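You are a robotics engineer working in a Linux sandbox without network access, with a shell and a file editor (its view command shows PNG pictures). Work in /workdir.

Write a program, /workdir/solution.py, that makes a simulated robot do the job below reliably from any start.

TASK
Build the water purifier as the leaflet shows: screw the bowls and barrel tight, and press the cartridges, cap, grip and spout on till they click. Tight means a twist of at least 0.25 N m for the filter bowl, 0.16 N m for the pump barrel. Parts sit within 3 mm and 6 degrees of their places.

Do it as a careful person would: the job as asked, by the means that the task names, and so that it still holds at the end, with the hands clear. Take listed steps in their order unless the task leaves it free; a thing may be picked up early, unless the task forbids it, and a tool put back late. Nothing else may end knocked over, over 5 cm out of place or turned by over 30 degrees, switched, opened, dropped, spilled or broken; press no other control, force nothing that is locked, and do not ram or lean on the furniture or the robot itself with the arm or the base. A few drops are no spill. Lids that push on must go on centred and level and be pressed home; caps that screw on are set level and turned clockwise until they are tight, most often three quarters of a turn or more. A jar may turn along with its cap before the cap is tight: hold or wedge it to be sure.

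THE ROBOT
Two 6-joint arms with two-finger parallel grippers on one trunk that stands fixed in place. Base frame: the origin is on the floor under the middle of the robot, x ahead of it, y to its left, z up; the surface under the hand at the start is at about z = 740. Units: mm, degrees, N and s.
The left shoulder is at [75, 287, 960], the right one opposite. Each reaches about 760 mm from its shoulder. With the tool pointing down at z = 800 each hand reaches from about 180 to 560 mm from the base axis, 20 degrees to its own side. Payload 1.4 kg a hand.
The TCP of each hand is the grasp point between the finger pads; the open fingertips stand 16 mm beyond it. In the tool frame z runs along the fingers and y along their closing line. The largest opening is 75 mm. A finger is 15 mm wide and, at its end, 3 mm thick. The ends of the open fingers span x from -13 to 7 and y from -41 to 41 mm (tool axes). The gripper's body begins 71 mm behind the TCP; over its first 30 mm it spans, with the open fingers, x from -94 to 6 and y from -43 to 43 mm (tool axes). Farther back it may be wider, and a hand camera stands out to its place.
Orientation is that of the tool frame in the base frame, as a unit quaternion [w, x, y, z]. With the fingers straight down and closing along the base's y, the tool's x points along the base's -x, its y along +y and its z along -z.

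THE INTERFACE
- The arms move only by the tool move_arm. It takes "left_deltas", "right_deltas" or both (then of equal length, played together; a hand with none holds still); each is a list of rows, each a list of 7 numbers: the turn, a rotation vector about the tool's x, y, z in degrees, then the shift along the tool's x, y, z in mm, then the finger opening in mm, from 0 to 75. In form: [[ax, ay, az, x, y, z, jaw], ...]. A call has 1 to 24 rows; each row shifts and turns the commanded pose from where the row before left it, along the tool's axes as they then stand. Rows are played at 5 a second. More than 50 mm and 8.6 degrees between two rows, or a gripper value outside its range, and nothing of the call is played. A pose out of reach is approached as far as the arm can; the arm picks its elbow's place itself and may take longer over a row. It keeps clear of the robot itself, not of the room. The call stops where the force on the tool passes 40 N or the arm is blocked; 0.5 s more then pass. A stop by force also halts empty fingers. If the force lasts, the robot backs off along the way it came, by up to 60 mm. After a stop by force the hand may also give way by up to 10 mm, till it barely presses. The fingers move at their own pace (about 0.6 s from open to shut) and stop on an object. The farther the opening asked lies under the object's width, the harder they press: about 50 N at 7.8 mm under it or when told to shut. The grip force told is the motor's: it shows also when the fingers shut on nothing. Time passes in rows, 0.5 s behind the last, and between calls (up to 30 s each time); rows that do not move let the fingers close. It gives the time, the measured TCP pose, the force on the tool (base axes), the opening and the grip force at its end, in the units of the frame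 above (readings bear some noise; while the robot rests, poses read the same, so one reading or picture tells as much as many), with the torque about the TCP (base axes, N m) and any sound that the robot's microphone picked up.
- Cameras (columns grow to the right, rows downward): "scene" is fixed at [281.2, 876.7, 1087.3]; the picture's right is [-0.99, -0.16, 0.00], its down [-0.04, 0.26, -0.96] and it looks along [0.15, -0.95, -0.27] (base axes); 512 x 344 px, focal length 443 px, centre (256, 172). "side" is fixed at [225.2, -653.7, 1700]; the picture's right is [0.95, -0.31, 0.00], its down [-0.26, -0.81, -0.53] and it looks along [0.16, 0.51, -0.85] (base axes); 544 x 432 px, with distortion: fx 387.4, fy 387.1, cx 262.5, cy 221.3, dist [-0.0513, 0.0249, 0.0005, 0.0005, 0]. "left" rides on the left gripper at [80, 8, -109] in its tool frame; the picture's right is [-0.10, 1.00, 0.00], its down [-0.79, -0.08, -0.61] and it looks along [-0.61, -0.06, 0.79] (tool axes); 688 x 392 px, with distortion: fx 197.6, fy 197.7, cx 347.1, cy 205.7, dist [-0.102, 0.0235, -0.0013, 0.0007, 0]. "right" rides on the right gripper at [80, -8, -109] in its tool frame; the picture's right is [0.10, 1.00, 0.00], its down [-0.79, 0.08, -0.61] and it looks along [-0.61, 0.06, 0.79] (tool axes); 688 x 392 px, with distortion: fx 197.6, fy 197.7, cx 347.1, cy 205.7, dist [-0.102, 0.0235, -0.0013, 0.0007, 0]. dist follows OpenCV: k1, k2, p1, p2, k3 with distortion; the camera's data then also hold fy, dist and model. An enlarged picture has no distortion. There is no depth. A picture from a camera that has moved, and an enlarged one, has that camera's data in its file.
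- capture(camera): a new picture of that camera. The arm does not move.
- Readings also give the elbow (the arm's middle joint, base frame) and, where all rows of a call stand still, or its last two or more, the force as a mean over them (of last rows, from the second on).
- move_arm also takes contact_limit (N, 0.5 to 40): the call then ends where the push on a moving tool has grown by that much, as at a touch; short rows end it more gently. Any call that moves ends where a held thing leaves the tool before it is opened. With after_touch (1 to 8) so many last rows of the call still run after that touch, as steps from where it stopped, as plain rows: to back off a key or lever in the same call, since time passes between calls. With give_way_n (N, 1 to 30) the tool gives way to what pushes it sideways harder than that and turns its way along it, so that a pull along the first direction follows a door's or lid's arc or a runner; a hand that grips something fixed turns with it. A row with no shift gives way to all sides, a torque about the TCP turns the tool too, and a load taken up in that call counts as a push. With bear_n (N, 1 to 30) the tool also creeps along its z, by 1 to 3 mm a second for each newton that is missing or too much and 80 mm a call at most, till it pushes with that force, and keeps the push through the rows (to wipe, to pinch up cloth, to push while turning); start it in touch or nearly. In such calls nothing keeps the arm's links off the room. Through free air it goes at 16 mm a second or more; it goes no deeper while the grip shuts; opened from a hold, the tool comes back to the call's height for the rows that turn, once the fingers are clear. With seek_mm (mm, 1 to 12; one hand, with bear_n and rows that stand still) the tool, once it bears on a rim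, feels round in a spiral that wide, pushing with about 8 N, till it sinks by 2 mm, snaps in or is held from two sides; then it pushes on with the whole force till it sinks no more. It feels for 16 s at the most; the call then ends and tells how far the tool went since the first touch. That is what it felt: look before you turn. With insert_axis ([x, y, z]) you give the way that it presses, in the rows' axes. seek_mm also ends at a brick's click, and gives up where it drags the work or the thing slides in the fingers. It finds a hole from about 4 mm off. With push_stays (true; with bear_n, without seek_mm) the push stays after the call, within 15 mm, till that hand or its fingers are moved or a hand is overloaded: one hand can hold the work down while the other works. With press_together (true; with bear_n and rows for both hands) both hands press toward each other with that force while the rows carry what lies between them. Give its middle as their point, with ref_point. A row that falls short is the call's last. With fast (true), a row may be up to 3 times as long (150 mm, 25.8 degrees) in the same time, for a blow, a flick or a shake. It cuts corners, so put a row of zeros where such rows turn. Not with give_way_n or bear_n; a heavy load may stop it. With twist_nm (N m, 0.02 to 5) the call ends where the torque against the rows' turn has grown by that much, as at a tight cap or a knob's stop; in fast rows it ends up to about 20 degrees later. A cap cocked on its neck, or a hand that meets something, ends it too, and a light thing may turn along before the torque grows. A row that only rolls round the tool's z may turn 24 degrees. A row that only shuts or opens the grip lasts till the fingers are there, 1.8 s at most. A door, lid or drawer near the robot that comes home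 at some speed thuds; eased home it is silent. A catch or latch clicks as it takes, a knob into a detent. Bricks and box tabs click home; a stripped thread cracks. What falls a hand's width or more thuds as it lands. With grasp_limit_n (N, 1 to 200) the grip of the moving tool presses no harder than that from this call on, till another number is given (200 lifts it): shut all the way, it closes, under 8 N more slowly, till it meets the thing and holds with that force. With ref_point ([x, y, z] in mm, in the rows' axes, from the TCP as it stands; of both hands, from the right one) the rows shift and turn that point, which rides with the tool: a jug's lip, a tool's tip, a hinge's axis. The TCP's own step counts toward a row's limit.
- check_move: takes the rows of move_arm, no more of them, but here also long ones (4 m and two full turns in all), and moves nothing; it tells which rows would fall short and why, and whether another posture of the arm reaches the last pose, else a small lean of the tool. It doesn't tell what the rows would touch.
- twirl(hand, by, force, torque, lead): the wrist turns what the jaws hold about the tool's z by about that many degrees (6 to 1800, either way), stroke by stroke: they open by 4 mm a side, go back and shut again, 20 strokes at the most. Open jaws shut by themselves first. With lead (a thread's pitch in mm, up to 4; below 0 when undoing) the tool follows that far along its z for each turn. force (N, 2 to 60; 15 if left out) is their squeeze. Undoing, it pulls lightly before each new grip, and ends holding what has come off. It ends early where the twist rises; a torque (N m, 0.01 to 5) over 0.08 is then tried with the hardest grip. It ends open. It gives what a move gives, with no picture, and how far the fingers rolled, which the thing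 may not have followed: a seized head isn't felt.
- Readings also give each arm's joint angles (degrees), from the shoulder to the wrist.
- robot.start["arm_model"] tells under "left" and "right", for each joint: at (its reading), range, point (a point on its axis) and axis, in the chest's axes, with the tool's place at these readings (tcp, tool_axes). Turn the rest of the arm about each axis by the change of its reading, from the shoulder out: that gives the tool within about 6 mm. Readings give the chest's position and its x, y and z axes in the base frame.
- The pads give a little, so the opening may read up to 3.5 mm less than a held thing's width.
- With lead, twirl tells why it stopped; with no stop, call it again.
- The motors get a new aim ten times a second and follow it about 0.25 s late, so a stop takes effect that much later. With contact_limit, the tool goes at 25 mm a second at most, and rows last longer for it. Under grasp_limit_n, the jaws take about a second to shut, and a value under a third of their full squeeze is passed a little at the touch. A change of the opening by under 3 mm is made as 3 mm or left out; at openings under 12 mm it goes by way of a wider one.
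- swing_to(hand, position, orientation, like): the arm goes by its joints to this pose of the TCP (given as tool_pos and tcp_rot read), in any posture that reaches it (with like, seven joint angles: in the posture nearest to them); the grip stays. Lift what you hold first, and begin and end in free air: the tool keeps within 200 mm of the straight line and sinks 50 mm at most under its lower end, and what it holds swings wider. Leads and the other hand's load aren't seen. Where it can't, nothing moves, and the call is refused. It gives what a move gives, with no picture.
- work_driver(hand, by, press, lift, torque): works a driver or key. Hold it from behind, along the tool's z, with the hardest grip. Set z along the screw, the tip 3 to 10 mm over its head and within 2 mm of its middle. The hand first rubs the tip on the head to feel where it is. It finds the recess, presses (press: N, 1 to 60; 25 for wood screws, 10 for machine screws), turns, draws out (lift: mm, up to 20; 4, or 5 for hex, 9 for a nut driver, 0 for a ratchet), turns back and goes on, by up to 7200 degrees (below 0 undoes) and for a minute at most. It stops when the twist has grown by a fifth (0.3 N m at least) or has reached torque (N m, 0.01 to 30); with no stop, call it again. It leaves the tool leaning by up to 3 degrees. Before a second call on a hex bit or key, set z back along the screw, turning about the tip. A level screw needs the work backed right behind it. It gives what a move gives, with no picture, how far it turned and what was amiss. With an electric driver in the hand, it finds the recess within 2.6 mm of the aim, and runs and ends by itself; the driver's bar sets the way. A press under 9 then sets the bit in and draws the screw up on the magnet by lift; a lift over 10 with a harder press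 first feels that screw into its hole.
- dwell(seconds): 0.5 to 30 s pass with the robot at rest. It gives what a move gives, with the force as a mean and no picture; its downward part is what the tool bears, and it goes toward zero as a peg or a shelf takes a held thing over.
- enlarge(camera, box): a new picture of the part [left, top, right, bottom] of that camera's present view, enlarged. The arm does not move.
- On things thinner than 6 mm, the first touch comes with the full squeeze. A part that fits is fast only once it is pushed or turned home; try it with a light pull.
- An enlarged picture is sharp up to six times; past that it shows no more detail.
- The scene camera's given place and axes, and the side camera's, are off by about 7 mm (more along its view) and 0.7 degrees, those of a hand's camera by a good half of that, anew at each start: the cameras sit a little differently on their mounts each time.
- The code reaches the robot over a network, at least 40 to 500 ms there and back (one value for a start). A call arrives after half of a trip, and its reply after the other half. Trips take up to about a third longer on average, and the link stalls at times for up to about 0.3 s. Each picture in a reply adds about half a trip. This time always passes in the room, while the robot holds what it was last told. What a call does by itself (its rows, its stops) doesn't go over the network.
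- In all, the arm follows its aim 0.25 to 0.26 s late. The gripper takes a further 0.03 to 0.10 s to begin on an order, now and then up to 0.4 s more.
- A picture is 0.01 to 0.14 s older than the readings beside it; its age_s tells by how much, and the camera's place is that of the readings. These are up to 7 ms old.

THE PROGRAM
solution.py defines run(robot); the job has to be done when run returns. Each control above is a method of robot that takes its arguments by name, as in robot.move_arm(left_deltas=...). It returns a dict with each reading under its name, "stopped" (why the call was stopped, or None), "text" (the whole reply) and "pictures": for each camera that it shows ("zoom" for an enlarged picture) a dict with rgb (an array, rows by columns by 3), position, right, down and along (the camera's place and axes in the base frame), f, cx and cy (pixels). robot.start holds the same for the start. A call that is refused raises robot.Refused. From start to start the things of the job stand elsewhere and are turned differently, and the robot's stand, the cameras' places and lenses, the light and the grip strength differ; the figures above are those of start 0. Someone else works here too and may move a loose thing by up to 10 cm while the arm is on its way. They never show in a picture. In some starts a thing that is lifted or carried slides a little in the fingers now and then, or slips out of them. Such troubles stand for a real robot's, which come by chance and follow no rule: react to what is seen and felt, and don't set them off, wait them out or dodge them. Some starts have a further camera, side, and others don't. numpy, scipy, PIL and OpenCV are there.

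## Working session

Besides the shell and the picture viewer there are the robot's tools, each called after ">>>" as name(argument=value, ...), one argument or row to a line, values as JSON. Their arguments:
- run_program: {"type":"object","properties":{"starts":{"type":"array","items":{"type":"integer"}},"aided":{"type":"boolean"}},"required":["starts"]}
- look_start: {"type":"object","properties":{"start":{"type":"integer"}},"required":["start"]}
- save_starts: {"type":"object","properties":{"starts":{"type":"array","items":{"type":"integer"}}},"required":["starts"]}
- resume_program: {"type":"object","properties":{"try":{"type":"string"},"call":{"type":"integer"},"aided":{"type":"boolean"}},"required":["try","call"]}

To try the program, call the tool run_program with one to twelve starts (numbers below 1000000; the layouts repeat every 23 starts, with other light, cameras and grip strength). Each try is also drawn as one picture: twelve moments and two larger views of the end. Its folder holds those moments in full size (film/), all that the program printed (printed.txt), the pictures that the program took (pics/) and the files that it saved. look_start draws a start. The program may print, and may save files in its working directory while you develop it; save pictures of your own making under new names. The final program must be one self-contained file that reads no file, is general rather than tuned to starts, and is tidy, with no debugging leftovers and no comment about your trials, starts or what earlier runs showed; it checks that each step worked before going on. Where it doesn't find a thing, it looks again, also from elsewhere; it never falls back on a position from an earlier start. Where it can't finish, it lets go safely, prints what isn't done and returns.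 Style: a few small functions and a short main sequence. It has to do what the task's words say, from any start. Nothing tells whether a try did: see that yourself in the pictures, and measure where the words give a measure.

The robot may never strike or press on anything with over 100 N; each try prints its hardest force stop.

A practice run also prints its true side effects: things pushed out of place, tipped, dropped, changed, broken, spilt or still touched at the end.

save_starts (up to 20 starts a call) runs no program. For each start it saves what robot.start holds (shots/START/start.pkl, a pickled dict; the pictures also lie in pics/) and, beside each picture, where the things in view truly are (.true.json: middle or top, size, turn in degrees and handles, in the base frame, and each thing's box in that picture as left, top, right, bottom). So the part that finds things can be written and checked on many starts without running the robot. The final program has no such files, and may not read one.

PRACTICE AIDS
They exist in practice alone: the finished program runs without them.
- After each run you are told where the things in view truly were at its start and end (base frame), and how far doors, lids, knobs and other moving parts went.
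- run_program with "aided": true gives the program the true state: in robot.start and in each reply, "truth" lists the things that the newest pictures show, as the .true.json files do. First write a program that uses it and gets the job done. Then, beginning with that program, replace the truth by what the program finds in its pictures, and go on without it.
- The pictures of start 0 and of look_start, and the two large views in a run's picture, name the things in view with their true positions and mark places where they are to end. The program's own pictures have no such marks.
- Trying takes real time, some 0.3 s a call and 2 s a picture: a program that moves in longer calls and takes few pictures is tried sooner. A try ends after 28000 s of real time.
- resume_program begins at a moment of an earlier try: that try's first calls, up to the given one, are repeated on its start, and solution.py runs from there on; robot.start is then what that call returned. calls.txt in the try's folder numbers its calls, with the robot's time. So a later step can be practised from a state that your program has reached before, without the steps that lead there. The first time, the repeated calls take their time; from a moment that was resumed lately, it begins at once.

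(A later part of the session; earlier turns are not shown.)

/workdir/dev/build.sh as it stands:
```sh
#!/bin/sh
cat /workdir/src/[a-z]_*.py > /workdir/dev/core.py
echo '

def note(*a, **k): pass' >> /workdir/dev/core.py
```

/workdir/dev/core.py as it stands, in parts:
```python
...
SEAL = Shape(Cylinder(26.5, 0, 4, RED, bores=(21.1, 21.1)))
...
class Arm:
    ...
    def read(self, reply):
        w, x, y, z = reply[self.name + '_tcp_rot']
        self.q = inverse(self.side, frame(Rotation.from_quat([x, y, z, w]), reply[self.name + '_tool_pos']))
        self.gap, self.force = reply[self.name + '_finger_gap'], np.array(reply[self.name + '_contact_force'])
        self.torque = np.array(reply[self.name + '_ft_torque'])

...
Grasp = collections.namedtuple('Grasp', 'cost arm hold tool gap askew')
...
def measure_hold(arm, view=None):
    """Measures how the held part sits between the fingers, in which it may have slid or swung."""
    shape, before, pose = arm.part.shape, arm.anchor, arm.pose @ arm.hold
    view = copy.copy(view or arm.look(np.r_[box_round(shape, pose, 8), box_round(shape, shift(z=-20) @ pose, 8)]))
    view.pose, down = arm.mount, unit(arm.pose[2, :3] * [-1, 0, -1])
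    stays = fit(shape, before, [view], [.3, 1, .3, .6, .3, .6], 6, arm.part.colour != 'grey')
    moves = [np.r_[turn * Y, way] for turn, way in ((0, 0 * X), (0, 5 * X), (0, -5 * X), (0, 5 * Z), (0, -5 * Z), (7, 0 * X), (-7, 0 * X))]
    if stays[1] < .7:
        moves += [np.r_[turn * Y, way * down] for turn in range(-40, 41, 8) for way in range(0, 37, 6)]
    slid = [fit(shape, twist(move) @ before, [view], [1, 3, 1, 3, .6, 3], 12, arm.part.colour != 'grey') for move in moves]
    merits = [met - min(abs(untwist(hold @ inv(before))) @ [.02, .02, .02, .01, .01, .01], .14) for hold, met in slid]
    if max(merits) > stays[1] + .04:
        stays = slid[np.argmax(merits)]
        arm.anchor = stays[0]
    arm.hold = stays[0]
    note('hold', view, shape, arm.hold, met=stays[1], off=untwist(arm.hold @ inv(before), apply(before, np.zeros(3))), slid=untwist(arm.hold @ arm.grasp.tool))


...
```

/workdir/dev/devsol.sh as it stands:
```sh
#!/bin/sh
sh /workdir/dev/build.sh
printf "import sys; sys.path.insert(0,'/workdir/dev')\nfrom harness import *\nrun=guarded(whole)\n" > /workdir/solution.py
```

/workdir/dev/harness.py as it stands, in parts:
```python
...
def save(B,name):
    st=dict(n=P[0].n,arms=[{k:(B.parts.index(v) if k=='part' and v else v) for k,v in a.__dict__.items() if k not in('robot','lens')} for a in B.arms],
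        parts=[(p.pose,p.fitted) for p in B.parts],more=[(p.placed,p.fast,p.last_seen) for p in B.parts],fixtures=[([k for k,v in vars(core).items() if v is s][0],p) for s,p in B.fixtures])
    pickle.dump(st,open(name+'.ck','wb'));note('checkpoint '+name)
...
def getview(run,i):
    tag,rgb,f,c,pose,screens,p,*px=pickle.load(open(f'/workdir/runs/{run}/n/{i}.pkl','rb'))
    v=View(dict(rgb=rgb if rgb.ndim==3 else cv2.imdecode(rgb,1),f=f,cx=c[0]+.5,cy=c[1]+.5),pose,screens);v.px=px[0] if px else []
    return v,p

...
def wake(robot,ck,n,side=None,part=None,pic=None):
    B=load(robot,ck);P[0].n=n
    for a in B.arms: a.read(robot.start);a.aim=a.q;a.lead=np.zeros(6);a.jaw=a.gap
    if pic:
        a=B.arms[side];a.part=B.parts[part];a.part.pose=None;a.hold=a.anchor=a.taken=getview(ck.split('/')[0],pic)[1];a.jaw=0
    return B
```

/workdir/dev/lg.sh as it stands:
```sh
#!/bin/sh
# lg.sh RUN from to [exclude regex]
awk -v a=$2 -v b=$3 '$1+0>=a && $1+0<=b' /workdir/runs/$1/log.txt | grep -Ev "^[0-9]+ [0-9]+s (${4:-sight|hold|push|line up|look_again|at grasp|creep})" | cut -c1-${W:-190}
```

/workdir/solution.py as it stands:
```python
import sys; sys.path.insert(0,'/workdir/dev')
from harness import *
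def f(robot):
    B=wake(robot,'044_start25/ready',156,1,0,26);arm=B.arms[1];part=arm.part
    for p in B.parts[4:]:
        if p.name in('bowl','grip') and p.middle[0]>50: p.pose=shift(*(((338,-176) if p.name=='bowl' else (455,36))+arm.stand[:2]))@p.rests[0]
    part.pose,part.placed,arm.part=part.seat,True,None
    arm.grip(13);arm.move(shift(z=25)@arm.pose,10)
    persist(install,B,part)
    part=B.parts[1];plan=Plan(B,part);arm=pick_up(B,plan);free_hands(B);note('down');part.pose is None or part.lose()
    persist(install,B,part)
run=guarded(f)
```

```bash
cd /workdir; cat dev/ed.py; python3 - <<'E'
import sys; sys.path.insert(0,'dev')
s=open('src/i_hands.py').read()
s=s.replace("arm.part.colour != 'grey')","shape is SEAL)")
open('src/i_hands.py','w').write(s)
s=open('dev/harness.py').read()
s=s.replace("a.hold=a.anchor=a.taken=getview(ck.split('/')[0],pic)[1];a.jaw=0","a.hold=a.anchor=getview(ck.split('/')[0],pic)[1];a.jaw=0;a.grasp=Grasp(0,a,0,inv(a.hold),0,0)")
s=s.replace("if k not in('robot','lens')","if k not in('robot','lens','grasp')")
open('dev/harness.py','w').write(s)
E
sh dev/build.sh; grep -n "shape is SEAL" dev/core.py; ls runs | tail -20; sh dev/lg.sh 044_start25 120 175 "xxx" | head -60
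```

```text
def sub(f,a,b):
    f='/workdir/src/'+f.removesuffix('.py')+'.py' if not f.startswith('/') else f
    s=open(f).read(); assert s.count(a)==1,(f,a,s.count(a)); open(f,'w').write(s.replace(a,b))
1181:    stays = fit(shape, before, [view], [.3, 1, .3, .6, .3, .6], 6, shape is SEAL)
1185:    slid = [fit(shape, twist(move) @ before, [view], [1, 3, 1, 3, .6, 3], 12, shape is SEAL) for move in moves]
042_start2
042_start7
042_start8
043_start1
043_start10
043_start11
043_start12
043_start13
043_start14
043_start3
043_start4
043_start5
043_start6
043_start7
043_start9
044_start25
044_start27
045_start25
046_start25
047_start25
120 242s at grasp off=[0.0 -0.0 -0.0 -1.1 -2.0 -0.8] stopped=None
121 243s gripped gap=41.00 width=42
123 245s hold #9 met=0.56 off=[0.0 0.2 -0.0 -0.4 -0.1 -0.5] slid=[0.0 0.2 -0.0 -0.5 -0.1 -0.5]
125 250s hold #10 met=0.59 off=[0.0 0.4 -0.0 -0.3 -0.1 -0.6] slid=[0.0 0.4 -0.0 -0.5 -0.1 -0.4]
127 254s push F=0 left=3.13 at=[0.4 0.2 -0.0 -1.0 0.8] read=[-0.4 1.5 1.9]
128 255s push F=0.00 left=2.70 at=[-0.0 -0.2 0.0 0.9 -0.6] read=[-1.7 0.9 3.4]
129 256s push F=1.00 left=3.10 at=[-0.4 -0.6 -0.1 2.6 -1.7] read=[-1.1 1.0 2.1]
130 257s set down off=[-0.8 -0.3 -0.2 0.7 -3.7 -0.6]
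132 260s === seal 
132 260s grasp part=seal cost=12.65 arm=right hold=1 askew=0 gap=19.40 tilt=35.00
135 270s look_again #11 score=0.90 mark=1 off=[-0.2 0.4 -0.0 1.0 4.0 -0.9]
138 273s look_again #12 score=0.90 mark=1 off=[-0.0 -0.0 0.1 0.1 0.3 0.1]
139 275s at grasp off=[0.3 0.7 -0.1 4.1 -1.8 -0.6] stopped=None
140 277s gripped gap=5.40 width=5.40
142 279s hold #13 met=0.89 off=[0.7 0.4 -0.5 3.3 0.5 -1.2] slid=[0.7 0.4 -0.5 3.4 0.7 -0.9]
145 286s hold #14 met=0.87 off=[0.0 -0.1 -0.0 0.1 0.1 -0.1] slid=[0.7 0.3 -0.5 3.5 0.8 -1.0]
145 286s sight #15 met=0.67 off=[0.2 0.2 -0.2 1.8 -0.9 0.9]
145 286s line up off=[-0.1 -0.4 0.2 -1.9 -0.2 2.8]
147 288s hold #16 met=0.88 off=[0.0 -0.2 -0.0 0.1 0.1 -0.1] slid=[0.7 0.3 -0.5 3.6 0.8 -1.1]
147 288s sight #17 met=0.64 off=[-0.0 0.0 -0.1 -0.4 0.1 0.0]
147 288s line up off=[0.2 -0.1 -0.1 0.7 0.7 0.9]
149 291s hold #18 met=0.89 off=[0.0 -0.3 -0.0 0.1 0.1 -0.1] slid=[0.7 0.2 -0.5 3.5 0.8 -1.1]
149 291s sight #19 met=0.68 off=[0.1 -0.1 0.0 -0.1 -0.4 0.1]
149 291s line up off=[0.1 -0.0 0.2 -0.4 1.6 0.1]
151 294s hold #20 met=0.88 off=[-0.0 -0.3 0.0 0.1 0.1 -0.1] slid=[0.7 0.1 -0.5 3.5 0.8 -1.1]
151 294s sight #21 met=0.66 off=[0.1 -0.1 0.1 0.1 0.4 0.3]
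151 294s line up off=[-0.3 0.0 -0.4 1.0 -0.6 1.0]
153 296s hold #22 met=0.89 off=[-0.0 -0.3 0.0 -0.0 0.0 -0.0] slid=[0.7 0.1 -0.5 3.5 0.8 -1.0]
153 296s sight #23 met=0.62 off=[-0.2 0.2 -0.2 -0.2 -0.4 -0.1]
153 296s line up off=[0.5 -0.4 0.4 0.5 0.9 0.8]
155 299s hold #24 met=0.89 off=[0.0 -0.3 -0.0 0.1 0.1 -0.1] slid=[0.7 0.1 -0.5 3.6 0.8 -1.0]
155 299s sight #25 met=0.70 off=[0.1 -0.2 0.2 0.0 0.0 -0.4]
155 299s line up off=[-0.2 0.5 -0.2 -1.3 1.0 -0.1]
157 302s hold #26 met=0.89 off=[0.0 -0.4 -0.0 0.0 0.1 -0.1] slid=[0.8 0.0 -0.5 3.5 0.8 -1.0]
157 302s sight #27 met=0.65 off=[0.1 -0.0 0.1 0.1 -0.2 -0.0]
157 302s line up off=[-0.0 -0.3 -0.0 0.5 0.4 1.1]
160 306s sight #28 met=0.80 off=[-0.0 -0.1 -0.1 0.3 -0.1 1.1]
160 306s seal #29 met=0.86 at=[0.6 -1.4 13.1] tilt=24.17 az=-82.19
163 312s sight #30 met=0.72 off=[-0.1 0.3 -0.0 0.9 0.2 -1.2]
163 312s line up off=[0.3 -1.2 -0.7 0.8 -1.3 12.0]
165 314s sight #31 met=0.58 off=[-0.0 0.0 -0.0 -0.2 0.4 -0.2]
165 314s line up off=[0.3 -0.1 -0.0 -0.1 -0.4 -0.3]
166 316s push F=0 left=22.12 at=[0.2 0.1 0.1 0.3 -0.4] read=[-3.0 -2.3 0.5]
167 317s push F=0.00 left=20.51 at=[0.1 0.3 0.1 0.1 -1.0] read=[-1.7 -1.0 0.5]
168 318s push F=1.42 left=8.81 at=[-0.6 1.4 0.2 -4.8 -1.7] read=[-0.4 -0.4 0.7]
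169 319s push F=0.00 left=6.89 at=[0.1 0.7 0.1 -0.9 -0.4] read=[-2.3 -0.4 1.2]
170 320s push F=0.93 left=3.93 at=[-0.0 0.8 0.1 -1.7 -0.4] read=[-2.5 -1.5 3.0]
171 321s push F=0.19 left=4.06 at=[-0.0 0.9 0.2 -1.1 -0.2] read=[-1.7 -2.1 1.1]
172 322s push F=4.19 left=3.96 at=[-0.0 0.7 0.3 -0.9 -0.4] read=[0.1 0.8 5.1]
173 323s push F=8.03 left=3.34 at=[-0.4 0.7 0.4 -0.5 -0.7] read=[-0.6 -0.5 10.4]
174 324s push F=11.05 left=3.24 at=[-0.5 0.7 0.4 -0.4 -0.5] read=[-2.7 -1.7 12.6]
175 326s push F=14.88 left=2.29 at=[-0.6 1.0 0.6 -1.3 -1.2] read=[-1.8 -1.0 17.4]
```

>>> resume_program(
  try="044_start25",
  call=156,
)

```text
start 25: the program ran to its end; ended at 518 s after 137 calls; force stops 0; side effects: none; picture: runs/048_start25/film.png
truly, at the start (base frame, mm): bowl seal middle [500.0, -288.0, 752.0], turned -90.0 degrees; bowl seal middle [500.0, -372.0, 752.0], turned -90.0 degrees; pump piston middle [610.0, 210.0, 806.0], turned -90.0 degrees; sediment cartridge middle [611.0, -280.0, 756.0], turned -104.0 degrees; carbon cartridge middle [423.0, -98.0, 756.0], turned -29.0 degrees; filter bowl middle [640.0, -72.0, 767.0], turned -82.0 degrees; filter bowl middle [425.0, -472.0, 767.0], turned -46.0 degrees; pump barrel middle [451.0, 238.0, 756.0], turned 45.0 degrees; barrel cap middle [389.0, 0.0, 747.0], turned -22.0 degrees; pump grip middle [722.0, 67.0, 755.0], turned 97.0 degrees; purifier spout middle [592.0, 306.0, 747.0], turned -20.0 degrees
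truly, at the end (base frame, mm): bowl seal middle [560.0, -5.0, 768.0], turned -10.0 degrees; bowl seal middle [559.0, -91.0, 768.0], turned -29.0 degrees; pump piston middle [610.0, 210.0, 806.0], turned -90.0 degrees; sediment cartridge middle [658.0, -297.0, 757.0], turned 76.0 degrees; carbon cartridge middle [423.0, -98.0, 756.0], turned -29.0 degrees; filter bowl middle [338.0, -176.0, 767.0], turned -176.0 degrees; filter bowl middle [425.0, -472.0, 767.0], turned -46.0 degrees; pump barrel middle [451.0, 238.0, 756.0], turned 45.0 degrees; barrel cap middle [389.0, 0.0, 747.0], turned -22.0 degrees; pump grip middle [455.0, 36.0, 755.0], turned 138.0 degrees; purifier spout middle [592.0, 306.0, 747.0], turned -20.0 degrees; leaflet middle [922.0, -128.0, 873.0], turned -93.0 degrees
Trying again: the seal has hooked on the top of its boss.
```

```bash
cd /workdir; sh dev/lg.sh 048_start25 0 999 "sight|push|line up|creep" | head -60
```

```text
158 311s === seal 
159 311s seal #2 met=0.88 at=[0.1 -1.8 13.5] tilt=25.63 az=-97.79
159 311s RETRY why=the seal has hooked on the top of its boss
159 311s grasp part=seal cost=15.46 arm=right hold=3 askew=0 gap=12.40 tilt=35.00
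161 319s look_again #3 score=0.83 mark=1 off=[0.0 -0.0 -0.3 1.6 -0.7 1.5]
164 322s look_again #4 score=0.86 mark=1 off=[-0.0 0.0 0.5 -1.1 1.1 -0.6]
165 324s at grasp off=[-0.1 -0.3 -0.1 -1.8 -1.4 -0.5] stopped=None
166 326s gripped gap=3.60 width=5.40
168 327s hold #5 met=0.90 off=[0.1 -0.9 -0.0 -0.2 0.4 -0.2] slid=[0.2 -0.7 0.0 1.9 0.4 0.3]
171 333s hold #6 met=0.91 off=[0.2 -0.9 -0.1 -0.1 0.4 -0.2] slid=[0.3 -0.7 -0.1 2.0 0.5 0.3]
173 336s hold #8 met=0.92 off=[0.2 -1.0 -0.1 -0.2 0.4 -0.2] slid=[0.3 -0.7 -0.1 1.9 0.5 0.4]
176 339s seal #11 met=0.92 at=[0.5 0.1 17.3] tilt=0.81 az=144.04
200 371s seal #18 met=0.93 at=[0.2 0.5 8.7] tilt=11.59 az=-104.76
224 406s seal #24 met=0.91 at=[-0.9 0.7 2.4] tilt=0.19 az=-152.10
224 406s checkpoint done0 
224 406s grasp part=seal cost=11.77 arm=right hold=3 askew=0 gap=19.40 tilt=35.00
226 414s look_again #25 score=0.94 mark=1 off=[-0.2 0.2 0.0 1.4 1.5 -0.6]
229 417s look_again #26 score=0.94 mark=1 off=[-0.1 0.2 -0.1 -0.9 1.3 -0.6]
230 419s at grasp off=[-0.2 0.5 -0.0 5.7 -0.6 0.5] stopped=None
231 421s gripped gap=5.40 width=5.40
233 423s hold #27 met=0.87 off=[0.7 -0.5 -0.5 3.8 0.6 -2.5] slid=[0.9 -1.1 -0.4 -1.5 0.8 -2.7]
236 432s hold #28 met=0.86 off=[0.1 -0.1 -0.1 0.0 0.1 -0.3] slid=[1.0 -1.1 -0.5 -1.4 0.9 -3.0]
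240 437s set down off=[-0.2 -0.2 -0.1 -0.4 -2.7 8.5]
242 440s down 
242 440s === seal 
247 451s grasp part=seal cost=13.19 arm=right hold=2 askew=0 gap=19.40 tilt=25.00
250 463s look_again #29 score=0.93 mark=1 off=[0.4 0.2 -0.0 1.3 3.8 2.8]
253 466s look_again #30 score=0.93 mark=1 off=[0.0 -0.0 -0.0 1.0 -0.8 0.4]
254 468s at grasp off=[-0.1 -0.7 -0.1 -2.1 -0.0 -2.6] stopped=None
255 470s gripped gap=3.60 width=5.40
257 472s hold #31 met=0.89 off=[-0.3 -0.3 0.2 -0.9 0.3 -0.8] slid=[-0.2 0.4 0.2 1.4 0.2 1.9]
260 478s hold #32 met=0.90 off=[-0.3 -0.1 0.1 -0.7 0.3 -1.0] slid=[-0.2 0.6 0.2 1.5 0.2 1.8]
262 480s hold #34 met=0.93 off=[-0.3 -0.2 0.1 -0.8 0.3 -1.0] slid=[-0.2 0.5 0.2 1.5 0.2 1.8]
264 483s hold #36 met=0.94 off=[-0.3 -0.2 0.1 -0.8 0.2 -0.9] slid=[-0.1 0.5 0.2 1.4 0.1 1.8]
266 486s hold #38 met=0.91 off=[-0.3 -0.1 0.1 -0.7 0.3 -0.9] slid=[-0.2 0.6 0.2 1.5 0.2 1.8]
268 488s hold #40 met=0.91 off=[-0.3 -0.2 0.1 -0.8 0.3 -0.9] slid=[-0.2 0.5 0.2 1.5 0.2 1.8]
271 491s seal #43 met=0.93 at=[-0.8 -0.1 15.8] tilt=0.86 az=-89.86
293 518s seal #47 met=0.91 at=[-1.0 -0.3 2.6] tilt=0.34 az=-115.48
293 518s checkpoint done1 
```

```bash
cd /workdir; sh dev/devsol.sh; cat solution.py; df -h /workdir | tail -1
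```

```text
import sys; sys.path.insert(0,'/workdir/dev')
from harness import *
run=guarded(whole)
/dev/vda        252G  2.1G   80G   3% /
```

>>> run_program(
  starts=[3,5,11,13,10,48,50,23,30,31,37,35],
)

```text
start 3: the program ran to its end; ended at 1787 s after 956 calls; force stops 0; side effects: none; picture: runs/049_start3/film.png
truly, at the start (base frame, mm): bowl seal middle [450.0, -88.0, 752.0], turned -90.0 degrees; bowl seal middle [450.0, -172.0, 752.0], turned -90.0 degrees; pump piston middle [560.0, 410.0, 806.0], turned -90.0 degrees; sediment cartridge middle [645.0, 24.0, 756.0], turned 123.0 degrees; carbon cartridge middle [623.0, -245.0, 756.0], turned -66.0 degrees; filter bowl middle [416.0, 96.0, 767.0], turned -133.0 degrees; filter bowl middle [445.0, -320.0, 767.0], turned 30.0 degrees; pump barrel middle [659.0, 259.0, 756.0], turned -171.0 degrees; barrel cap middle [481.0, 411.0, 747.0], turned -114.0 degrees; pump grip middle [648.0, 430.0, 755.0], turned 29.0 degrees; purifier spout middle [369.0, 370.0, 747.0], turned 109.0 degrees
truly, at the end (base frame, mm): bowl seal middle [509.0, 195.0, 768.0], turned -74.0 degrees; bowl seal middle [510.0, 110.0, 768.0], turned -126.0 degrees; pump piston middle [509.0, 275.0, 842.0], turned -81.0 degrees; sediment cartridge middle [509.0, 195.0, 824.0], turned -45.0 degrees; carbon cartridge middle [510.0, 110.0, 824.0], turned -146.0 degrees; filter bowl middle [510.0, 195.0, 824.0], turned 127.0 degrees; filter bowl middle [510.0, 110.0, 824.0], turned -90.0 degrees; pump barrel middle [510.0, 275.0, 816.0], turned 161.0 degrees; barrel cap middle [510.0, 275.0, 865.0], turned 147.0 degrees; pump grip middle [509.0, 275.0, 909.0], turned 7.0 degrees; purifier spout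 middle [510.0, 25.0, 811.0], turned -90.0 degrees
The purifier is built.

start 5: the program ran to its end; ended at 2211 s after 1012 calls; force stops 0; side effects: none; picture: runs/049_start5/film.png
truly, at the start (base frame, mm): bowl seal middle [450.0, -338.0, 752.0], turned -90.0 degrees; bowl seal middle [450.0, -422.0, 752.0], turned -90.0 degrees; pump piston middle [560.0, 160.0, 806.0], turned -90.0 degrees; sediment cartridge middle [617.0, -194.0, 756.0], turned 6.0 degrees; carbon cartridge middle [322.0, -473.0, 756.0], turned -34.0 degrees; filter bowl middle [651.0, -330.0, 767.0], turned -155.0 degrees; filter bowl middle [520.0, -407.0, 767.0], turned -119.0 degrees; pump barrel middle [627.0, -66.0, 756.0], turned 81.0 degrees; barrel cap middle [424.0, -63.0, 747.0], turned 99.0 degrees; pump grip middle [455.0, 377.0, 755.0], turned 132.0 degrees; purifier spout middle [673.0, 195.0, 747.0], turned 173.0 degrees
truly, at the end (base frame, mm): bowl seal middle [509.0, -56.0, 768.0], turned -84.0 degrees; bowl seal middle [509.0, -140.0, 768.0], turned -40.0 degrees; pump piston middle [510.0, 25.0, 842.0], turned -106.0 degrees; sediment cartridge middle [510.0, -55.0, 824.0], turned 12.0 degrees; carbon cartridge middle [511.0, -140.0, 824.0], turned -132.0 degrees; filter bowl middle [510.0, -55.0, 824.0], turned 125.0 degrees; filter bowl middle [510.0, -140.0, 824.0], turned 168.0 degrees; pump barrel middle [510.0, 25.0, 816.0], turned -161.0 degrees; barrel cap middle [510.0, 25.0, 865.0], turned 149.0 degrees; pump grip middle [510.0, 25.0, 909.0], turned 147.0 degrees; purifier spout middle [509.0, -225.0, 811.0], turned -92.0 degrees
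The purifier is built.

start 11: the program ran to its end; ended at 2139 s after 970 calls; force stops 0; side effects: none; picture: runs/049_start11/film.png
truly, at the start (base frame, mm): bowl seal middle [450.0, -388.0, 752.0], turned -90.0 degrees; bowl seal middle [450.0, -472.0, 752.0], turned -90.0 degrees; pump piston middle [560.0, 110.0, 806.0], turned -90.0 degrees; sediment cartridge middle [720.0, -470.0, 756.0], turned 126.0 degrees; carbon cartridge middle [264.0, -315.0, 756.0], turned -80.0 degrees; filter bowl middle [613.0, -217.0, 767.0], turned -108.0 degrees; filter bowl middle [586.0, -370.0, 767.0], turned -138.0 degrees; pump barrel middle [630.0, -62.0, 756.0], turned 164.0 degrees; barrel cap middle [383.0, -176.0, 747.0], turned 50.0 degrees; pump grip middle [467.0, 89.0, 755.0], turned -166.0 degrees; purifier spout middle [362.0, 42.0, 747.0], turned 177.0 degrees
truly, at the end (base frame, mm): bowl seal middle [510.0, -105.0, 768.0], turned -41.0 degrees; bowl seal middle [509.0, -190.0, 768.0], turned -65.0 degrees; pump piston middle [509.0, -26.0, 842.0], turned -111.0 degrees; sediment cartridge middle [510.0, -105.0, 824.0], turned -130.0 degrees; carbon cartridge middle [510.0, -190.0, 824.0], turned 153.0 degrees; filter bowl middle [510.0, -105.0, 824.0], turned 125.0 degrees; filter bowl middle [510.0, -190.0, 824.0], turned -100.0 degrees; pump barrel middle [510.0, -25.0, 816.0], turned 82.0 degrees; barrel cap middle [510.0, -25.0, 865.0], turned 130.0 degrees; pump grip middle [509.0, -26.0, 909.0], turned -176.0 degrees; purifier spout middle [510.0, -275.0, 811.0], turned -91.0 degrees
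Trying again: the hand could not be lined up.
The purifier is built.

start 13: the program ran to its end; ended at 5104 s after 2514 calls; force stops 0; side effects: none; picture: runs/049_start13/film.png
truly, at the start (base frame, mm): bowl seal middle [450.0, -388.0, 752.0], turned -90.0 degrees; bowl seal middle [450.0, -472.0, 752.0], turned -90.0 degrees; pump piston middle [560.0, 110.0, 806.0], turned -90.0 degrees; sediment cartridge middle [578.0, -396.0, 757.0], turned -105.0 degrees; carbon cartridge middle [548.0, -328.0, 757.0], turned -70.0 degrees; filter bowl middle [670.0, -273.0, 767.0], turned 77.0 degrees; filter bowl middle [560.0, -533.0, 767.0], turned 122.0 degrees; pump barrel middle [299.0, 71.0, 756.0], turned -7.0 degrees; barrel cap middle [446.0, -164.0, 747.0], turned -90.0 degrees; pump grip middle [706.0, -35.0, 755.0], turned 146.0 degrees; purifier spout middle [344.0, -91.0, 747.0], turned -58.0 degrees
truly, at the end (base frame, mm): bowl seal middle [509.0, -190.0, 768.0], turned -52.0 degrees; bowl seal middle [510.0, -105.0, 768.0], turned -50.0 degrees; pump piston middle [236.0, 101.0, 748.0], turned -25.0 degrees; sediment cartridge middle [510.0, -105.0, 824.0], turned -147.0 degrees; carbon cartridge middle [511.0, -190.0, 824.0], turned -99.0 degrees; filter bowl middle [510.0, -105.0, 824.0], turned -131.0 degrees; filter bowl middle [510.0, -190.0, 824.0], turned 61.0 degrees; pump barrel middle [510.0, -25.0, 816.0], turned -132.0 degrees; barrel cap middle [446.0, -164.0, 747.0], turned -90.0 degrees; pump grip middle [438.0, 90.0, 755.0], turned 172.0 degrees; purifier spout middle [324.0, -91.0, 747.0], turned -21.0 degrees
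Trying again: the right arm cannot reach there.
Trying again: the barrel slipped out of the fingers.
Trying again: the hand does not get down to the barrel.
Trying again: the piston is held so that it can go nowhere.
Trying again: the piston could not be got hold of.
Trying again: the piston could not be got hold of.
Trying again: the piston could not be got hold of.
Trying again: the piston could not be got hold of.
Trying again: the piston could not be got hold of.
Trying again: the piston could not be got hold of.
Trying again: the piston could not be got hold of.
Trying again: the piston could not be got hold of.
Trying again: the piston could not be got hold of.
Stopped: the piston could not be fitted. Not fitted: piston, cap, grip, spout

start 10: the program ran to its end; ended at 2051 s after 1120 calls; force stops 0; side effects: none; picture: runs/049_start10/film.png
truly, at the start (base frame, mm): bowl seal middle [450.0, -388.0, 752.0], turned -90.0 degrees; bowl seal middle [450.0, -472.0, 752.0], turned -90.0 degrees; pump piston middle [560.0, 110.0, 806.0], turned -90.0 degrees; sediment cartridge middle [443.0, -284.0, 757.0], turned -151.0 degrees; carbon cartridge middle [695.0, -203.0, 756.0], turned -69.0 degrees; filter bowl middle [697.0, -58.0, 767.0], turned 90.0 degrees; filter bowl middle [287.0, -362.0, 767.0], turned 11.0 degrees; pump barrel middle [598.0, -16.0, 756.0], turned 12.0 degrees; barrel cap middle [396.0, 55.0, 747.0], turned 13.0 degrees; pump grip middle [526.0, 284.0, 755.0], turned 149.0 degrees; purifier spout middle [258.0, 62.0, 747.0], turned -139.0 degrees
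truly, at the end (base frame, mm): bowl seal middle [510.0, -105.0, 768.0], turned -103.0 degrees; bowl seal middle [510.0, -190.0, 768.0], turned -89.0 degrees; pump piston middle [510.0, -25.0, 842.0], turned -111.0 degrees; sediment cartridge middle [510.0, -106.0, 824.0], turned -121.0 degrees; carbon cartridge middle [510.0, -191.0, 824.0], turned 172.0 degrees; filter bowl middle [510.0, -105.0, 824.0], turned 76.0 degrees; filter bowl middle [510.0, -190.0, 824.0], turned -157.0 degrees; pump barrel middle [510.0, -25.0, 816.0], turned -6.0 degrees; barrel cap middle [510.0, -25.0, 865.0], turned -66.0 degrees; pump grip middle [510.0, -25.0, 909.0], turned 152.0 degrees; purifier spout middle [510.0, -275.0, 811.0], turned -90.0 degrees
The purifier is built.

start 48: the program ran to its end; ended at 1784 s after 971 calls; force stops 0; side effects: none; picture: runs/049_start48/film.png
truly, at the start (base frame, mm): bowl seal middle [500.0, -288.0, 752.0], turned -90.0 degrees; bowl seal middle [500.0, -372.0, 752.0], turned -90.0 degrees; pump piston middle [610.0, 210.0, 806.0], turned -90.0 degrees; sediment cartridge middle [611.0, -280.0, 756.0], turned -104.0 degrees; carbon cartridge middle [423.0, -98.0, 756.0], turned -29.0 degrees; filter bowl middle [640.0, -72.0, 767.0], turned -82.0 degrees; filter bowl middle [425.0, -472.0, 767.0], turned -46.0 degrees; pump barrel middle [451.0, 238.0, 756.0], turned 45.0 degrees; barrel cap middle [389.0, 0.0, 747.0], turned -22.0 degrees; pump grip middle [722.0, 67.0, 755.0], turned 97.0 degrees; purifier spout middle [592.0, 306.0, 747.0], turned -20.0 degrees
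truly, at the end (base frame, mm): bowl seal middle [560.0, -90.0, 768.0], turned -91.0 degrees; bowl seal middle [560.0, -6.0, 768.0], turned -48.0 degrees; pump piston middle [559.0, 75.0, 842.0], turned -104.0 degrees; sediment cartridge middle [559.0, -5.0, 824.0], turned 140.0 degrees; carbon cartridge middle [560.0, -90.0, 824.0], turned -173.0 degrees; filter bowl middle [560.0, -5.0, 824.0], turned -161.0 degrees; filter bowl middle [560.0, -90.0, 824.0], turned -28.0 degrees; pump barrel middle [560.0, 75.0, 816.0], turned 137.0 degrees; barrel cap middle [560.0, 75.0, 865.0], turned 38.0 degrees; pump grip middle [559.0, 75.0, 909.0], turned 72.0 degrees; purifier spout middle [560.0, -175.0, 811.0], turned -91.0 degrees
Trying again: the bowl slipped out of the fingers.
The purifier is built.

start 50: the program ran to its end; ended at 1290 s after 699 calls; force stops 0; side effects: none; picture: runs/049_start50/film.png
truly, at the start (base frame, mm): bowl seal middle [450.0, -188.0, 752.0], turned -90.0 degrees; bowl seal middle [450.0, -272.0, 752.0], turned -90.0 degrees; pump piston middle [560.0, 310.0, 806.0], turned -90.0 degrees; sediment cartridge middle [546.0, -396.0, 756.0], turned -1.0 degrees; carbon cartridge middle [548.0, -239.0, 756.0], turned -24.0 degrees; filter bowl middle [662.0, -378.0, 767.0], turned 126.0 degrees; filter bowl middle [647.0, -210.0, 767.0], turned 103.0 degrees; pump barrel middle [661.0, 34.0, 756.0], turned -25.0 degrees; barrel cap middle [452.0, 96.0, 747.0], turned -168.0 degrees; pump grip middle [610.0, 179.0, 755.0], turned -146.0 degrees; purifier spout middle [317.0, 209.0, 747.0], turned -147.0 degrees
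truly, at the end (base frame, mm): bowl seal middle [513.0, 91.0, 780.0], turned -126.0 degrees; bowl seal middle [450.0, -272.0, 752.0], turned -90.0 degrees; pump piston middle [560.0, 310.0, 806.0], turned -90.0 degrees; sediment cartridge middle [546.0, -396.0, 756.0], turned -1.0 degrees; carbon cartridge middle [548.0, -239.0, 756.0], turned -24.0 degrees; filter bowl middle [662.0, -378.0, 767.0], turned 126.0 degrees; filter bowl middle [647.0, -210.0, 767.0], turned 103.0 degrees; pump barrel middle [407.0, 59.0, 790.0], turned -140.0 degrees; barrel cap middle [452.0, 96.0, 747.0], turned -168.0 degrees; pump grip middle [610.0, 179.0, 755.0], turned -146.0 degrees; purifier spout middle [317.0, 209.0, 747.0], turned -147.0 degrees
Trying again: the seal has hooked on the top of its boss.
Trying again: the left arm was stopped: stopped in row 6 (left hand): the held thing left the tool; the commanded pose is now the measured one.
Trying again: the seal slipped out of the fingers.
Trying again: not to be found: seal.
Trying again: not to be found: seal.
Trying again: not to be found: seal.
Trying again: not to be found: seal.
Trying again: not to be found: seal.
Trying again: not to be found: seal.
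Trying again: not to be found: seal.
Stopped: the seal could not be fitted. Not fitted: seal, seal, sediment cartridge, carbon cartridge, bowl, bowl, barrel, piston, cap, grip, spout

start 23: the program ran to its end; ended at 1695 s after 959 calls; force stops 0; side effects: none; picture: runs/049_start23/film.png
truly, at the start (base frame, mm): bowl seal middle [450.0, -288.0, 752.0], turned -90.0 degrees; bowl seal middle [450.0, -372.0, 752.0], turned -90.0 degrees; pump piston middle [560.0, 210.0, 806.0], turned -90.0 degrees; sediment cartridge middle [383.0, -9.0, 756.0], turned -63.0 degrees; carbon cartridge middle [615.0, 27.0, 756.0], turned -49.0 degrees; filter bowl middle [381.0, -492.0, 767.0], turned 25.0 degrees; filter bowl middle [543.0, -371.0, 767.0], turned 85.0 degrees; pump barrel middle [302.0, 174.0, 756.0], turned -18.0 degrees; barrel cap middle [380.0, 353.0, 747.0], turned 163.0 degrees; pump grip middle [415.0, 178.0, 755.0], turned -10.0 degrees; purifier spout middle [672.0, -201.0, 747.0], turned -150.0 degrees
truly, at the end (base frame, mm): bowl seal middle [509.0, -91.0, 768.0], turned -45.0 degrees; bowl seal middle [509.0, -6.0, 768.0], turned -45.0 degrees; pump piston middle [510.0, 75.0, 842.0], turned -105.0 degrees; sediment cartridge middle [510.0, -5.0, 824.0], turned 162.0 degrees; carbon cartridge middle [510.0, -90.0, 824.0], turned -176.0 degrees; filter bowl middle [510.0, -90.0, 824.0], turned -127.0 degrees; filter bowl middle [510.0, -5.0, 824.0], turned 126.0 degrees; pump barrel middle [510.0, 75.0, 816.0], turned -177.0 degrees; barrel cap middle [510.0, 75.0, 865.0], turned -166.0 degrees; pump grip middle [510.0, 75.0, 909.0], turned 55.0 degrees; purifier spout middle [510.0, -175.0, 811.0], turned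 -89.0 degrees
Trying again: the sediment cartridge slipped out of the fingers.
Trying again: the bowl slipped out of the fingers.
Trying again: the barrel slipped out of the fingers.
The purifier is built.

start 30: the program ran to its end; ended at 1639 s after 969 calls; force stops 0; side effects: none; picture: runs/049_start30/film.png
truly, at the start (base frame, mm): bowl seal middle [450.0, -288.0, 752.0], turned -90.0 degrees; bowl seal middle [450.0, -372.0, 752.0], turned -90.0 degrees; pump piston middle [560.0, 210.0, 806.0], turned -90.0 degrees; sediment cartridge middle [398.0, -79.0, 756.0], turned -111.0 degrees; carbon cartridge middle [282.0, -100.0, 756.0], turned 150.0 degrees; filter bowl middle [608.0, -10.0, 767.0], turned -49.0 degrees; filter bowl middle [658.0, -157.0, 767.0], turned 80.0 degrees; pump barrel middle [672.0, 307.0, 756.0], turned -90.0 degrees; barrel cap middle [373.0, 239.0, 747.0], turned 6.0 degrees; pump grip middle [497.0, 429.0, 755.0], turned -146.0 degrees; purifier spout middle [379.0, 79.0, 747.0], turned 42.0 degrees
truly, at the end (base frame, mm): bowl seal middle [510.0, -6.0, 768.0], turned -67.0 degrees; bowl seal middle [510.0, -90.0, 768.0], turned -49.0 degrees; pump piston middle [510.0, 75.0, 842.0], turned -104.0 degrees; sediment cartridge middle [510.0, -6.0, 824.0], turned -123.0 degrees; carbon cartridge middle [510.0, -90.0, 824.0], turned -179.0 degrees; filter bowl middle [510.0, -5.0, 824.0], turned 152.0 degrees; filter bowl middle [510.0, -90.0, 824.0], turned -3.0 degrees; pump barrel middle [510.0, 75.0, 816.0], turned -55.0 degrees; barrel cap middle [510.0, 75.0, 865.0], turned 60.0 degrees; pump grip middle [510.0, 75.0, 909.0], turned -150.0 degrees; purifier spout middle [510.0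, -175.0, 811.0], turned -91.0 degrees
The purifier is built.

start 31: the program ran to its end; ended at 2154 s after 1118 calls; force stops 0; side effects: none; picture: runs/049_start31/film.png
truly, at the start (base frame, mm): bowl seal middle [450.0, -288.0, 752.0], turned -90.0 degrees; bowl seal middle [450.0, -372.0, 752.0], turned -90.0 degrees; pump piston middle [560.0, 210.0, 806.0], turned -90.0 degrees; sediment cartridge middle [777.0, -368.0, 756.0], turned -107.0 degrees; carbon cartridge middle [427.0, -133.0, 756.0], turned -5.0 degrees; filter bowl middle [571.0, -229.0, 767.0], turned 164.0 degrees; filter bowl middle [624.0, -47.0, 767.0], turned 95.0 degrees; pump barrel middle [397.0, 29.0, 756.0], turned 64.0 degrees; barrel cap middle [443.0, 198.0, 747.0], turned 37.0 degrees; pump grip middle [650.0, 211.0, 755.0], turned 32.0 degrees; purifier spout middle [490.0, 414.0, 747.0], turned -3.0 degrees
truly, at the end (base frame, mm): bowl seal middle [509.0, -5.0, 768.0], turned 26.0 degrees; bowl seal middle [510.0, -91.0, 768.0], turned -75.0 degrees; pump piston middle [511.0, 75.0, 842.0], turned -104.0 degrees; sediment cartridge middle [510.0, -6.0, 824.0], turned -74.0 degrees; carbon cartridge middle [511.0, -91.0, 824.0], turned -177.0 degrees; filter bowl middle [510.0, -90.0, 824.0], turned 44.0 degrees; filter bowl middle [510.0, -5.0, 824.0], turned 165.0 degrees; pump barrel middle [510.0, 75.0, 816.0], turned 148.0 degrees; barrel cap middle [510.0, 75.0, 865.0], turned 82.0 degrees; pump grip middle [511.0, 75.0, 909.0], turned 42.0 degrees; purifier spout middle [510.0, -175.0, 811.0], turned -90.0 degrees
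Trying again: the seal has hooked on the top of its boss.
The purifier is built.

start 37: the program ran to its end; ended at 1907 s after 955 calls; force stops 0; side effects: none; picture: runs/049_start37/film.png
truly, at the start (base frame, mm): bowl seal middle [450.0, -288.0, 752.0], turned -90.0 degrees; bowl seal middle [450.0, -372.0, 752.0], turned -90.0 degrees; pump piston middle [560.0, 210.0, 806.0], turned -90.0 degrees; sediment cartridge middle [630.0, -290.0, 756.0], turned -148.0 degrees; carbon cartridge middle [601.0, -443.0, 756.0], turned 51.0 degrees; filter bowl middle [668.0, -95.0, 767.0], turned -143.0 degrees; filter bowl middle [331.0, -361.0, 767.0], turned -12.0 degrees; pump barrel middle [513.0, 178.0, 756.0], turned 45.0 degrees; barrel cap middle [397.0, 163.0, 747.0], turned 29.0 degrees; pump grip middle [419.0, 258.0, 755.0], turned 29.0 degrees; purifier spout middle [697.0, 31.0, 747.0], turned -88.0 degrees
truly, at the end (base frame, mm): bowl seal middle [509.0, -90.0, 768.0], turned -84.0 degrees; bowl seal middle [509.0, -5.0, 768.0], turned -74.0 degrees; pump piston middle [510.0, 75.0, 842.0], turned -105.0 degrees; sediment cartridge middle [511.0, -5.0, 824.0], turned -177.0 degrees; carbon cartridge middle [509.0, -90.0, 824.0], turned 164.0 degrees; filter bowl middle [510.0, -5.0, 824.0], turned -85.0 degrees; filter bowl middle [510.0, -90.0, 826.0], turned 136.0 degrees; pump barrel middle [510.0, 75.0, 816.0], turned 11.0 degrees; barrel cap middle [510.0, 75.0, 865.0], turned 94.0 degrees; pump grip middle [510.0, 75.0, 909.0], turned 74.0 degrees; purifier spout middle [509.0, -175.0, 811.0], turned -92.0 degrees
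Trying again: the bowl is not on its place.
The purifier is built.

start 35: the program ran to its end; ended at 1819 s after 1102 calls; force stops 0; side effects: none; picture: runs/049_start35/film.png
truly, at the start (base frame, mm): bowl seal middle [450.0, -388.0, 752.0], turned -90.0 degrees; bowl seal middle [450.0, -472.0, 752.0], turned -90.0 degrees; pump piston middle [560.0, 110.0, 806.0], turned -90.0 degrees; sediment cartridge middle [639.0, -414.0, 756.0], turned -101.0 degrees; carbon cartridge middle [767.0, -356.0, 756.0], turned -136.0 degrees; filter bowl middle [310.0, -350.0, 767.0], turned 7.0 degrees; filter bowl middle [454.0, -306.0, 767.0], turned 132.0 degrees; pump barrel middle [306.0, -186.0, 756.0], turned -68.0 degrees; barrel cap middle [406.0, -5.0, 747.0], turned -25.0 degrees; pump grip middle [438.0, 69.0, 755.0], turned 134.0 degrees; purifier spout middle [671.0, -184.0, 747.0], turned 146.0 degrees
truly, at the end (base frame, mm): bowl seal middle [510.0, -105.0, 768.0], turned -43.0 degrees; bowl seal middle [510.0, -191.0, 768.0], turned -44.0 degrees; pump piston middle [509.0, -25.0, 842.0], turned -94.0 degrees; sediment cartridge middle [510.0, -106.0, 824.0], turned -109.0 degrees; carbon cartridge middle [510.0, -191.0, 824.0], turned 133.0 degrees; filter bowl middle [510.0, -105.0, 824.0], turned -134.0 degrees; filter bowl middle [510.0, -190.0, 824.0], turned -119.0 degrees; pump barrel middle [510.0, -25.0, 816.0], turned 147.0 degrees; barrel cap middle [510.0, -25.0, 865.0], turned -73.0 degrees; pump grip middle [509.0, -25.0, 909.0], turned 105.0 degrees; purifier spout middle [510.0, -275.0, 811.0], turned -91.0 degrees
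Trying again: the bowl slipped out of the fingers.
Trying again: the barrel slipped out of the fingers.
The purifier is built.
```

```bash
cd /workdir; grep -n "RETRY\|===" runs/049_start37/log.txt | cut -c1-120; grep -n "RETRY\|===" runs/049_start50/log.txt | cut -c1-120;  grep -n "RETRY\|===" runs/049_start13/log.txt | cut -c1-120
```

```text
25:126 277s === seal 
89:194 385s === seal 
124:232 447s === sediment cartridge 
174:290 548s === carbon cartridge 
224:350 656s === bowl 
286:477 943s RETRY why=the bowl is not on its place
306:498 978s === bowl 
374:615 1233s === barrel 
430:735 1513s === piston 
462:769 1562s === cap 
515:818 1633s === grip 
557:860 1702s === spout 
13:115 239s === seal 
49:156 311s RETRY why=the seal has hooked on the top of its boss
56:164 330s RETRY why=the left arm was stopped: stopped in row 6 (left hand): the held thing left the tool; the commande
57:165 335s RETRY why=the seal slipped out of the fingers
58:241 469s RETRY why=not to be found: seal
59:316 607s RETRY why=not to be found: seal
60:393 742s RETRY why=not to be found: seal
61:469 877s RETRY why=not to be found: seal
62:545 1014s RETRY why=not to be found: seal
63:621 1150s RETRY why=not to be found: seal
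64:696 1282s RETRY why=not to be found: seal
17:120 242s RETRY why=the right arm cannot reach there
32:147 293s === seal 
81:197 374s === seal 
131:246 449s === sediment cartridge 
180:302 542s === carbon cartridge 
230:358 628s === bowl 
290:471 870s === bowl 
364:613 1178s === barrel 
415:676 1293s RETRY why=the barrel slipped out of the fingers
428:880 1638s RETRY why=the hand does not get down to the barrel
503:1144 2092s === piston 
510:1154 2110s RETRY why=the piston is held so that it can go nowhere
543:1289 2386s RETRY why=the piston could not be got hold of
569:1444 2713s RETRY why=the piston could not be got hold of
595:1625 3091s RETRY why=the piston could not be got hold of
621:1830 3516s RETRY why=the piston could not be got hold of
647:1986 3852s RETRY why=the piston could not be got hold of
673:2149 4199s RETRY why=the piston could not be got hold of
698:2283 4497s RETRY why=the piston could not be got hold of
722:2384 4750s RETRY why=the piston could not be got hold of
751:2512 5097s RETRY why=the piston could not be got hold of
```

```bash
cd /workdir; W=170 sh dev/lg.sh 049_start37 350 616 "sight|push|line up|look_again|at grasp|hold" | head -90
```

```text
350 656s placed #80 met=0.64 off=[0.2 -0.2 -24.5 0.0 -0.4 -0.8]
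350 656s checkpoint done3 
350 656s === bowl 
350 656s grasp part=bowl cost=9.66 arm=right hold=0 askew=0 gap=68 tilt=54.00
359 681s gripped gap=52.80 width=54
376 706s entered off=[-0.8 -1.0 0.3 0.6 -2.2 74.1] mouth=94
392 731s entered off=[1.5 -0.2 0.1 1.8 0.3 3.6] mouth=14
395 742s stroke start=0.00 end=-122.80 tz=0.08 f=[-2.3 -5.8 0.5] droop=3.27 off=[0.8 -0.3 0.0 1.7 0.8 -2.3]
404 766s stroke start=12.22 end=-123.02 tz=0.09 f=[1.5 0.3 1.0] droop=0.45 off=[1.0 -0.8 0.0 1.9 1.1 1.1]
413 790s stroke start=12.37 end=-123.22 tz=0.01 f=[-0.4 -1.8 1.6] droop=-0.45 off=[0.6 -0.9 0.0 2.5 0.9 -0.7]
422 814s stroke start=11.93 end=-123.55 tz=0.06 f=[-2.0 -5.5 1.3] droop=0.46 off=[0.7 -0.7 0.0 2.2 0.9 -2.6]
431 838s stroke start=12.05 end=-122.88 tz=0.00 f=[1.2 -0.1 0.7] droop=1.13 off=[0.8 -0.8 0.0 2.2 1.2 -1.6]
440 863s stroke start=12.11 end=-123.55 tz=0.04 f=[-1.2 -5.6 0.9] droop=1.68 off=[0.9 -0.8 0.0 2.4 0.8 -2.4]
449 887s stroke start=11.85 end=-123.75 tz=-0.02 f=[-2.6 -6.1 1.1] droop=1.03 off=[0.7 -0.9 0.0 2.5 0.8 -1.0]
458 911s stroke start=11.89 end=-123.21 tz=-0.03 f=[1.3 -3.3 0.5] droop=1.39 off=[0.9 -0.7 0.0 2.3 1.1 -1.9]
466 928s ! stopped=stopped in row 5 (right hand): the torque grew by the amount asked; the commanded pose is now the measured one sound=['stopped in row 5 (right hand): t
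466 928s stroke start=12.44 end=0.64 tz=-0.01 f=[-4.0 0.2 -3.8] droop=1.85 off=[0.7 -0.9 -0.0 -1.3 6.2 -0.6]
467 930s creep angle=0.58 tz=0.00 f=[2.5 2.3 -1.4]
468 931s creep angle=0.30 tz=-0.06 f=[2.1 1.7 1.5]
469 932s creep angle=-0.26 tz=0.01 f=[2.7 0.7 2.4]
470 934s creep angle=-1.69 tz=0.34 f=[6.4 0.6 2.0]
471 935s creep angle=-2.32 tz=0.37 f=[4.5 0.7 2.2]
472 937s creep angle=-3.24 tz=0.28 f=[5.5 1.5 1.4]
473 938s creep angle=-4.14 tz=0.69 f=[8.3 2.4 0.3]
477 943s placed #99 met=0.28 off=[-0.0 -0.0 96.5 0.1 -0.0 13.5]
477 943s RETRY why=the bowl is not on its place
480 954s placed #101 met=0.70 off=[-0.1 0.1 0.0 0.1 0.1 0.1]
480 954s grasp part=bowl cost=4.86 arm=left hold=0 askew=0 gap=68 tilt=35.00
482 957s placed #103 met=0.62 off=[0.0 -0.1 -0.0 0.2 0.4 0.2]
485 960s placed #105 met=0.63 off=[0.1 0.4 -0.0 -0.4 0.5 0.8]
487 964s gripped gap=52.60 width=54
489 967s ! stopped=stopped in row 3 (left hand): the torque grew by the amount asked; the commanded pose is now the measured one sound=['stopped in row 3 (left hand): the
489 967s stroke start=-0.00 end=-1.60 tz=0.04 f=[-1.7 2.1 -2.7] droop=4.90 off=[0.1 -0.2 0.0 -0.3 0.8 0.6]
490 968s creep angle=-1.68 tz=0.02 f=[-1.6 1.3 0.7]
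491 970s creep angle=-1.82 tz=0.19 f=[-2.8 0.8 0.4]
492 971s creep angle=-1.97 tz=0.37 f=[1.3 -2.4 2.5]
493 972s creep angle=-1.83 tz=0.43 f=[0.2 -2.9 0.9]
494 973s creep angle=-1.97 tz=0.56 f=[0.5 -2.7 1.8]
498 978s placed #107 met=0.63 off=[0.2 0.4 -1.6 -0.3 0.5 0.7]
498 978s checkpoint done4 
498 978s === bowl 
498 978s grasp part=bowl cost=14.34 arm=right hold=0 askew=0 gap=68 tilt=-105.00
506 996s gripped gap=53.30 width=54
517 1016s set down off=[0.1 0.2 -0.1 3.1 -0.1 -0.6]
519 1019s grasp part=bowl cost=9.53 arm=right hold=0 askew=0 gap=68 tilt=54.00
527 1038s gripped gap=52.80 width=54
544 1067s entered off=[0.6 -0.1 0.5 0.7 0.3 74.7] mouth=94
560 1089s entered off=[-1.6 0.6 -0.0 0.8 -1.5 9.4] mouth=14
563 1101s stroke start=-0.00 end=-134.44 tz=0.08 f=[-3.3 -5.6 1.3] droop=0.58 off=[0.1 0.2 0.0 3.2 -0.7 -1.6]
572 1126s stroke start=13.02 end=-133.80 tz=0.06 f=[-1.0 -3.3 3.1] droop=-3.67 off=[-0.8 0.0 -0.0 3.2 -0.3 1.5]
581 1151s stroke start=13.12 end=-134.36 tz=-0.01 f=[-0.6 -4.2 1.2] droop=-2.47 off=[-0.3 0.1 -0.0 3.4 -1.0 -2.9]
590 1175s stroke start=13.14 end=-133.56 tz=0.07 f=[-1.5 -5.7 1.0] droop=-3.21 off=[-0.7 0.3 -0.0 3.4 -1.0 -1.6]
599 1199s stroke start=13.27 end=-134.20 tz=0.10 f=[-3.2 -6.7 3.2] droop=-3.90 off=[-0.3 0.1 -0.0 3.5 -0.7 -2.3]
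608 1224s ! stopped=stopped in row 8 (right hand): the torque grew by the amount asked; the commanded pose is now the measured one sound=['stopped in row 8 (right hand): 
608 1224s stroke start=13.22 end=-122.96 tz=0.02 f=[-0.2 1.4 3.7] droop=-4.60 off=[0.0 0.3 0.0 4.4 -0.8 -1.6]
609 1225s creep angle=-123.27 tz=0.10 f=[1.5 -2.0 2.6]
610 1226s creep angle=-123.36 tz=0.12 f=[3.4 -1.4 3.1]
611 1228s creep angle=-123.85 tz=1.29 f=[1.0 -6.0 4.4]
615 1233s placed #130 met=0.58 off=[0.2 -0.0 -33.8 -0.0 0.0 2.4]
615 1233s checkpoint done5 
615 1233s === barrel 
615 1233s grasp part=barrel cost=13.90 arm=left hold=0 askew=0 gap=46.50 tilt=-40.00
```

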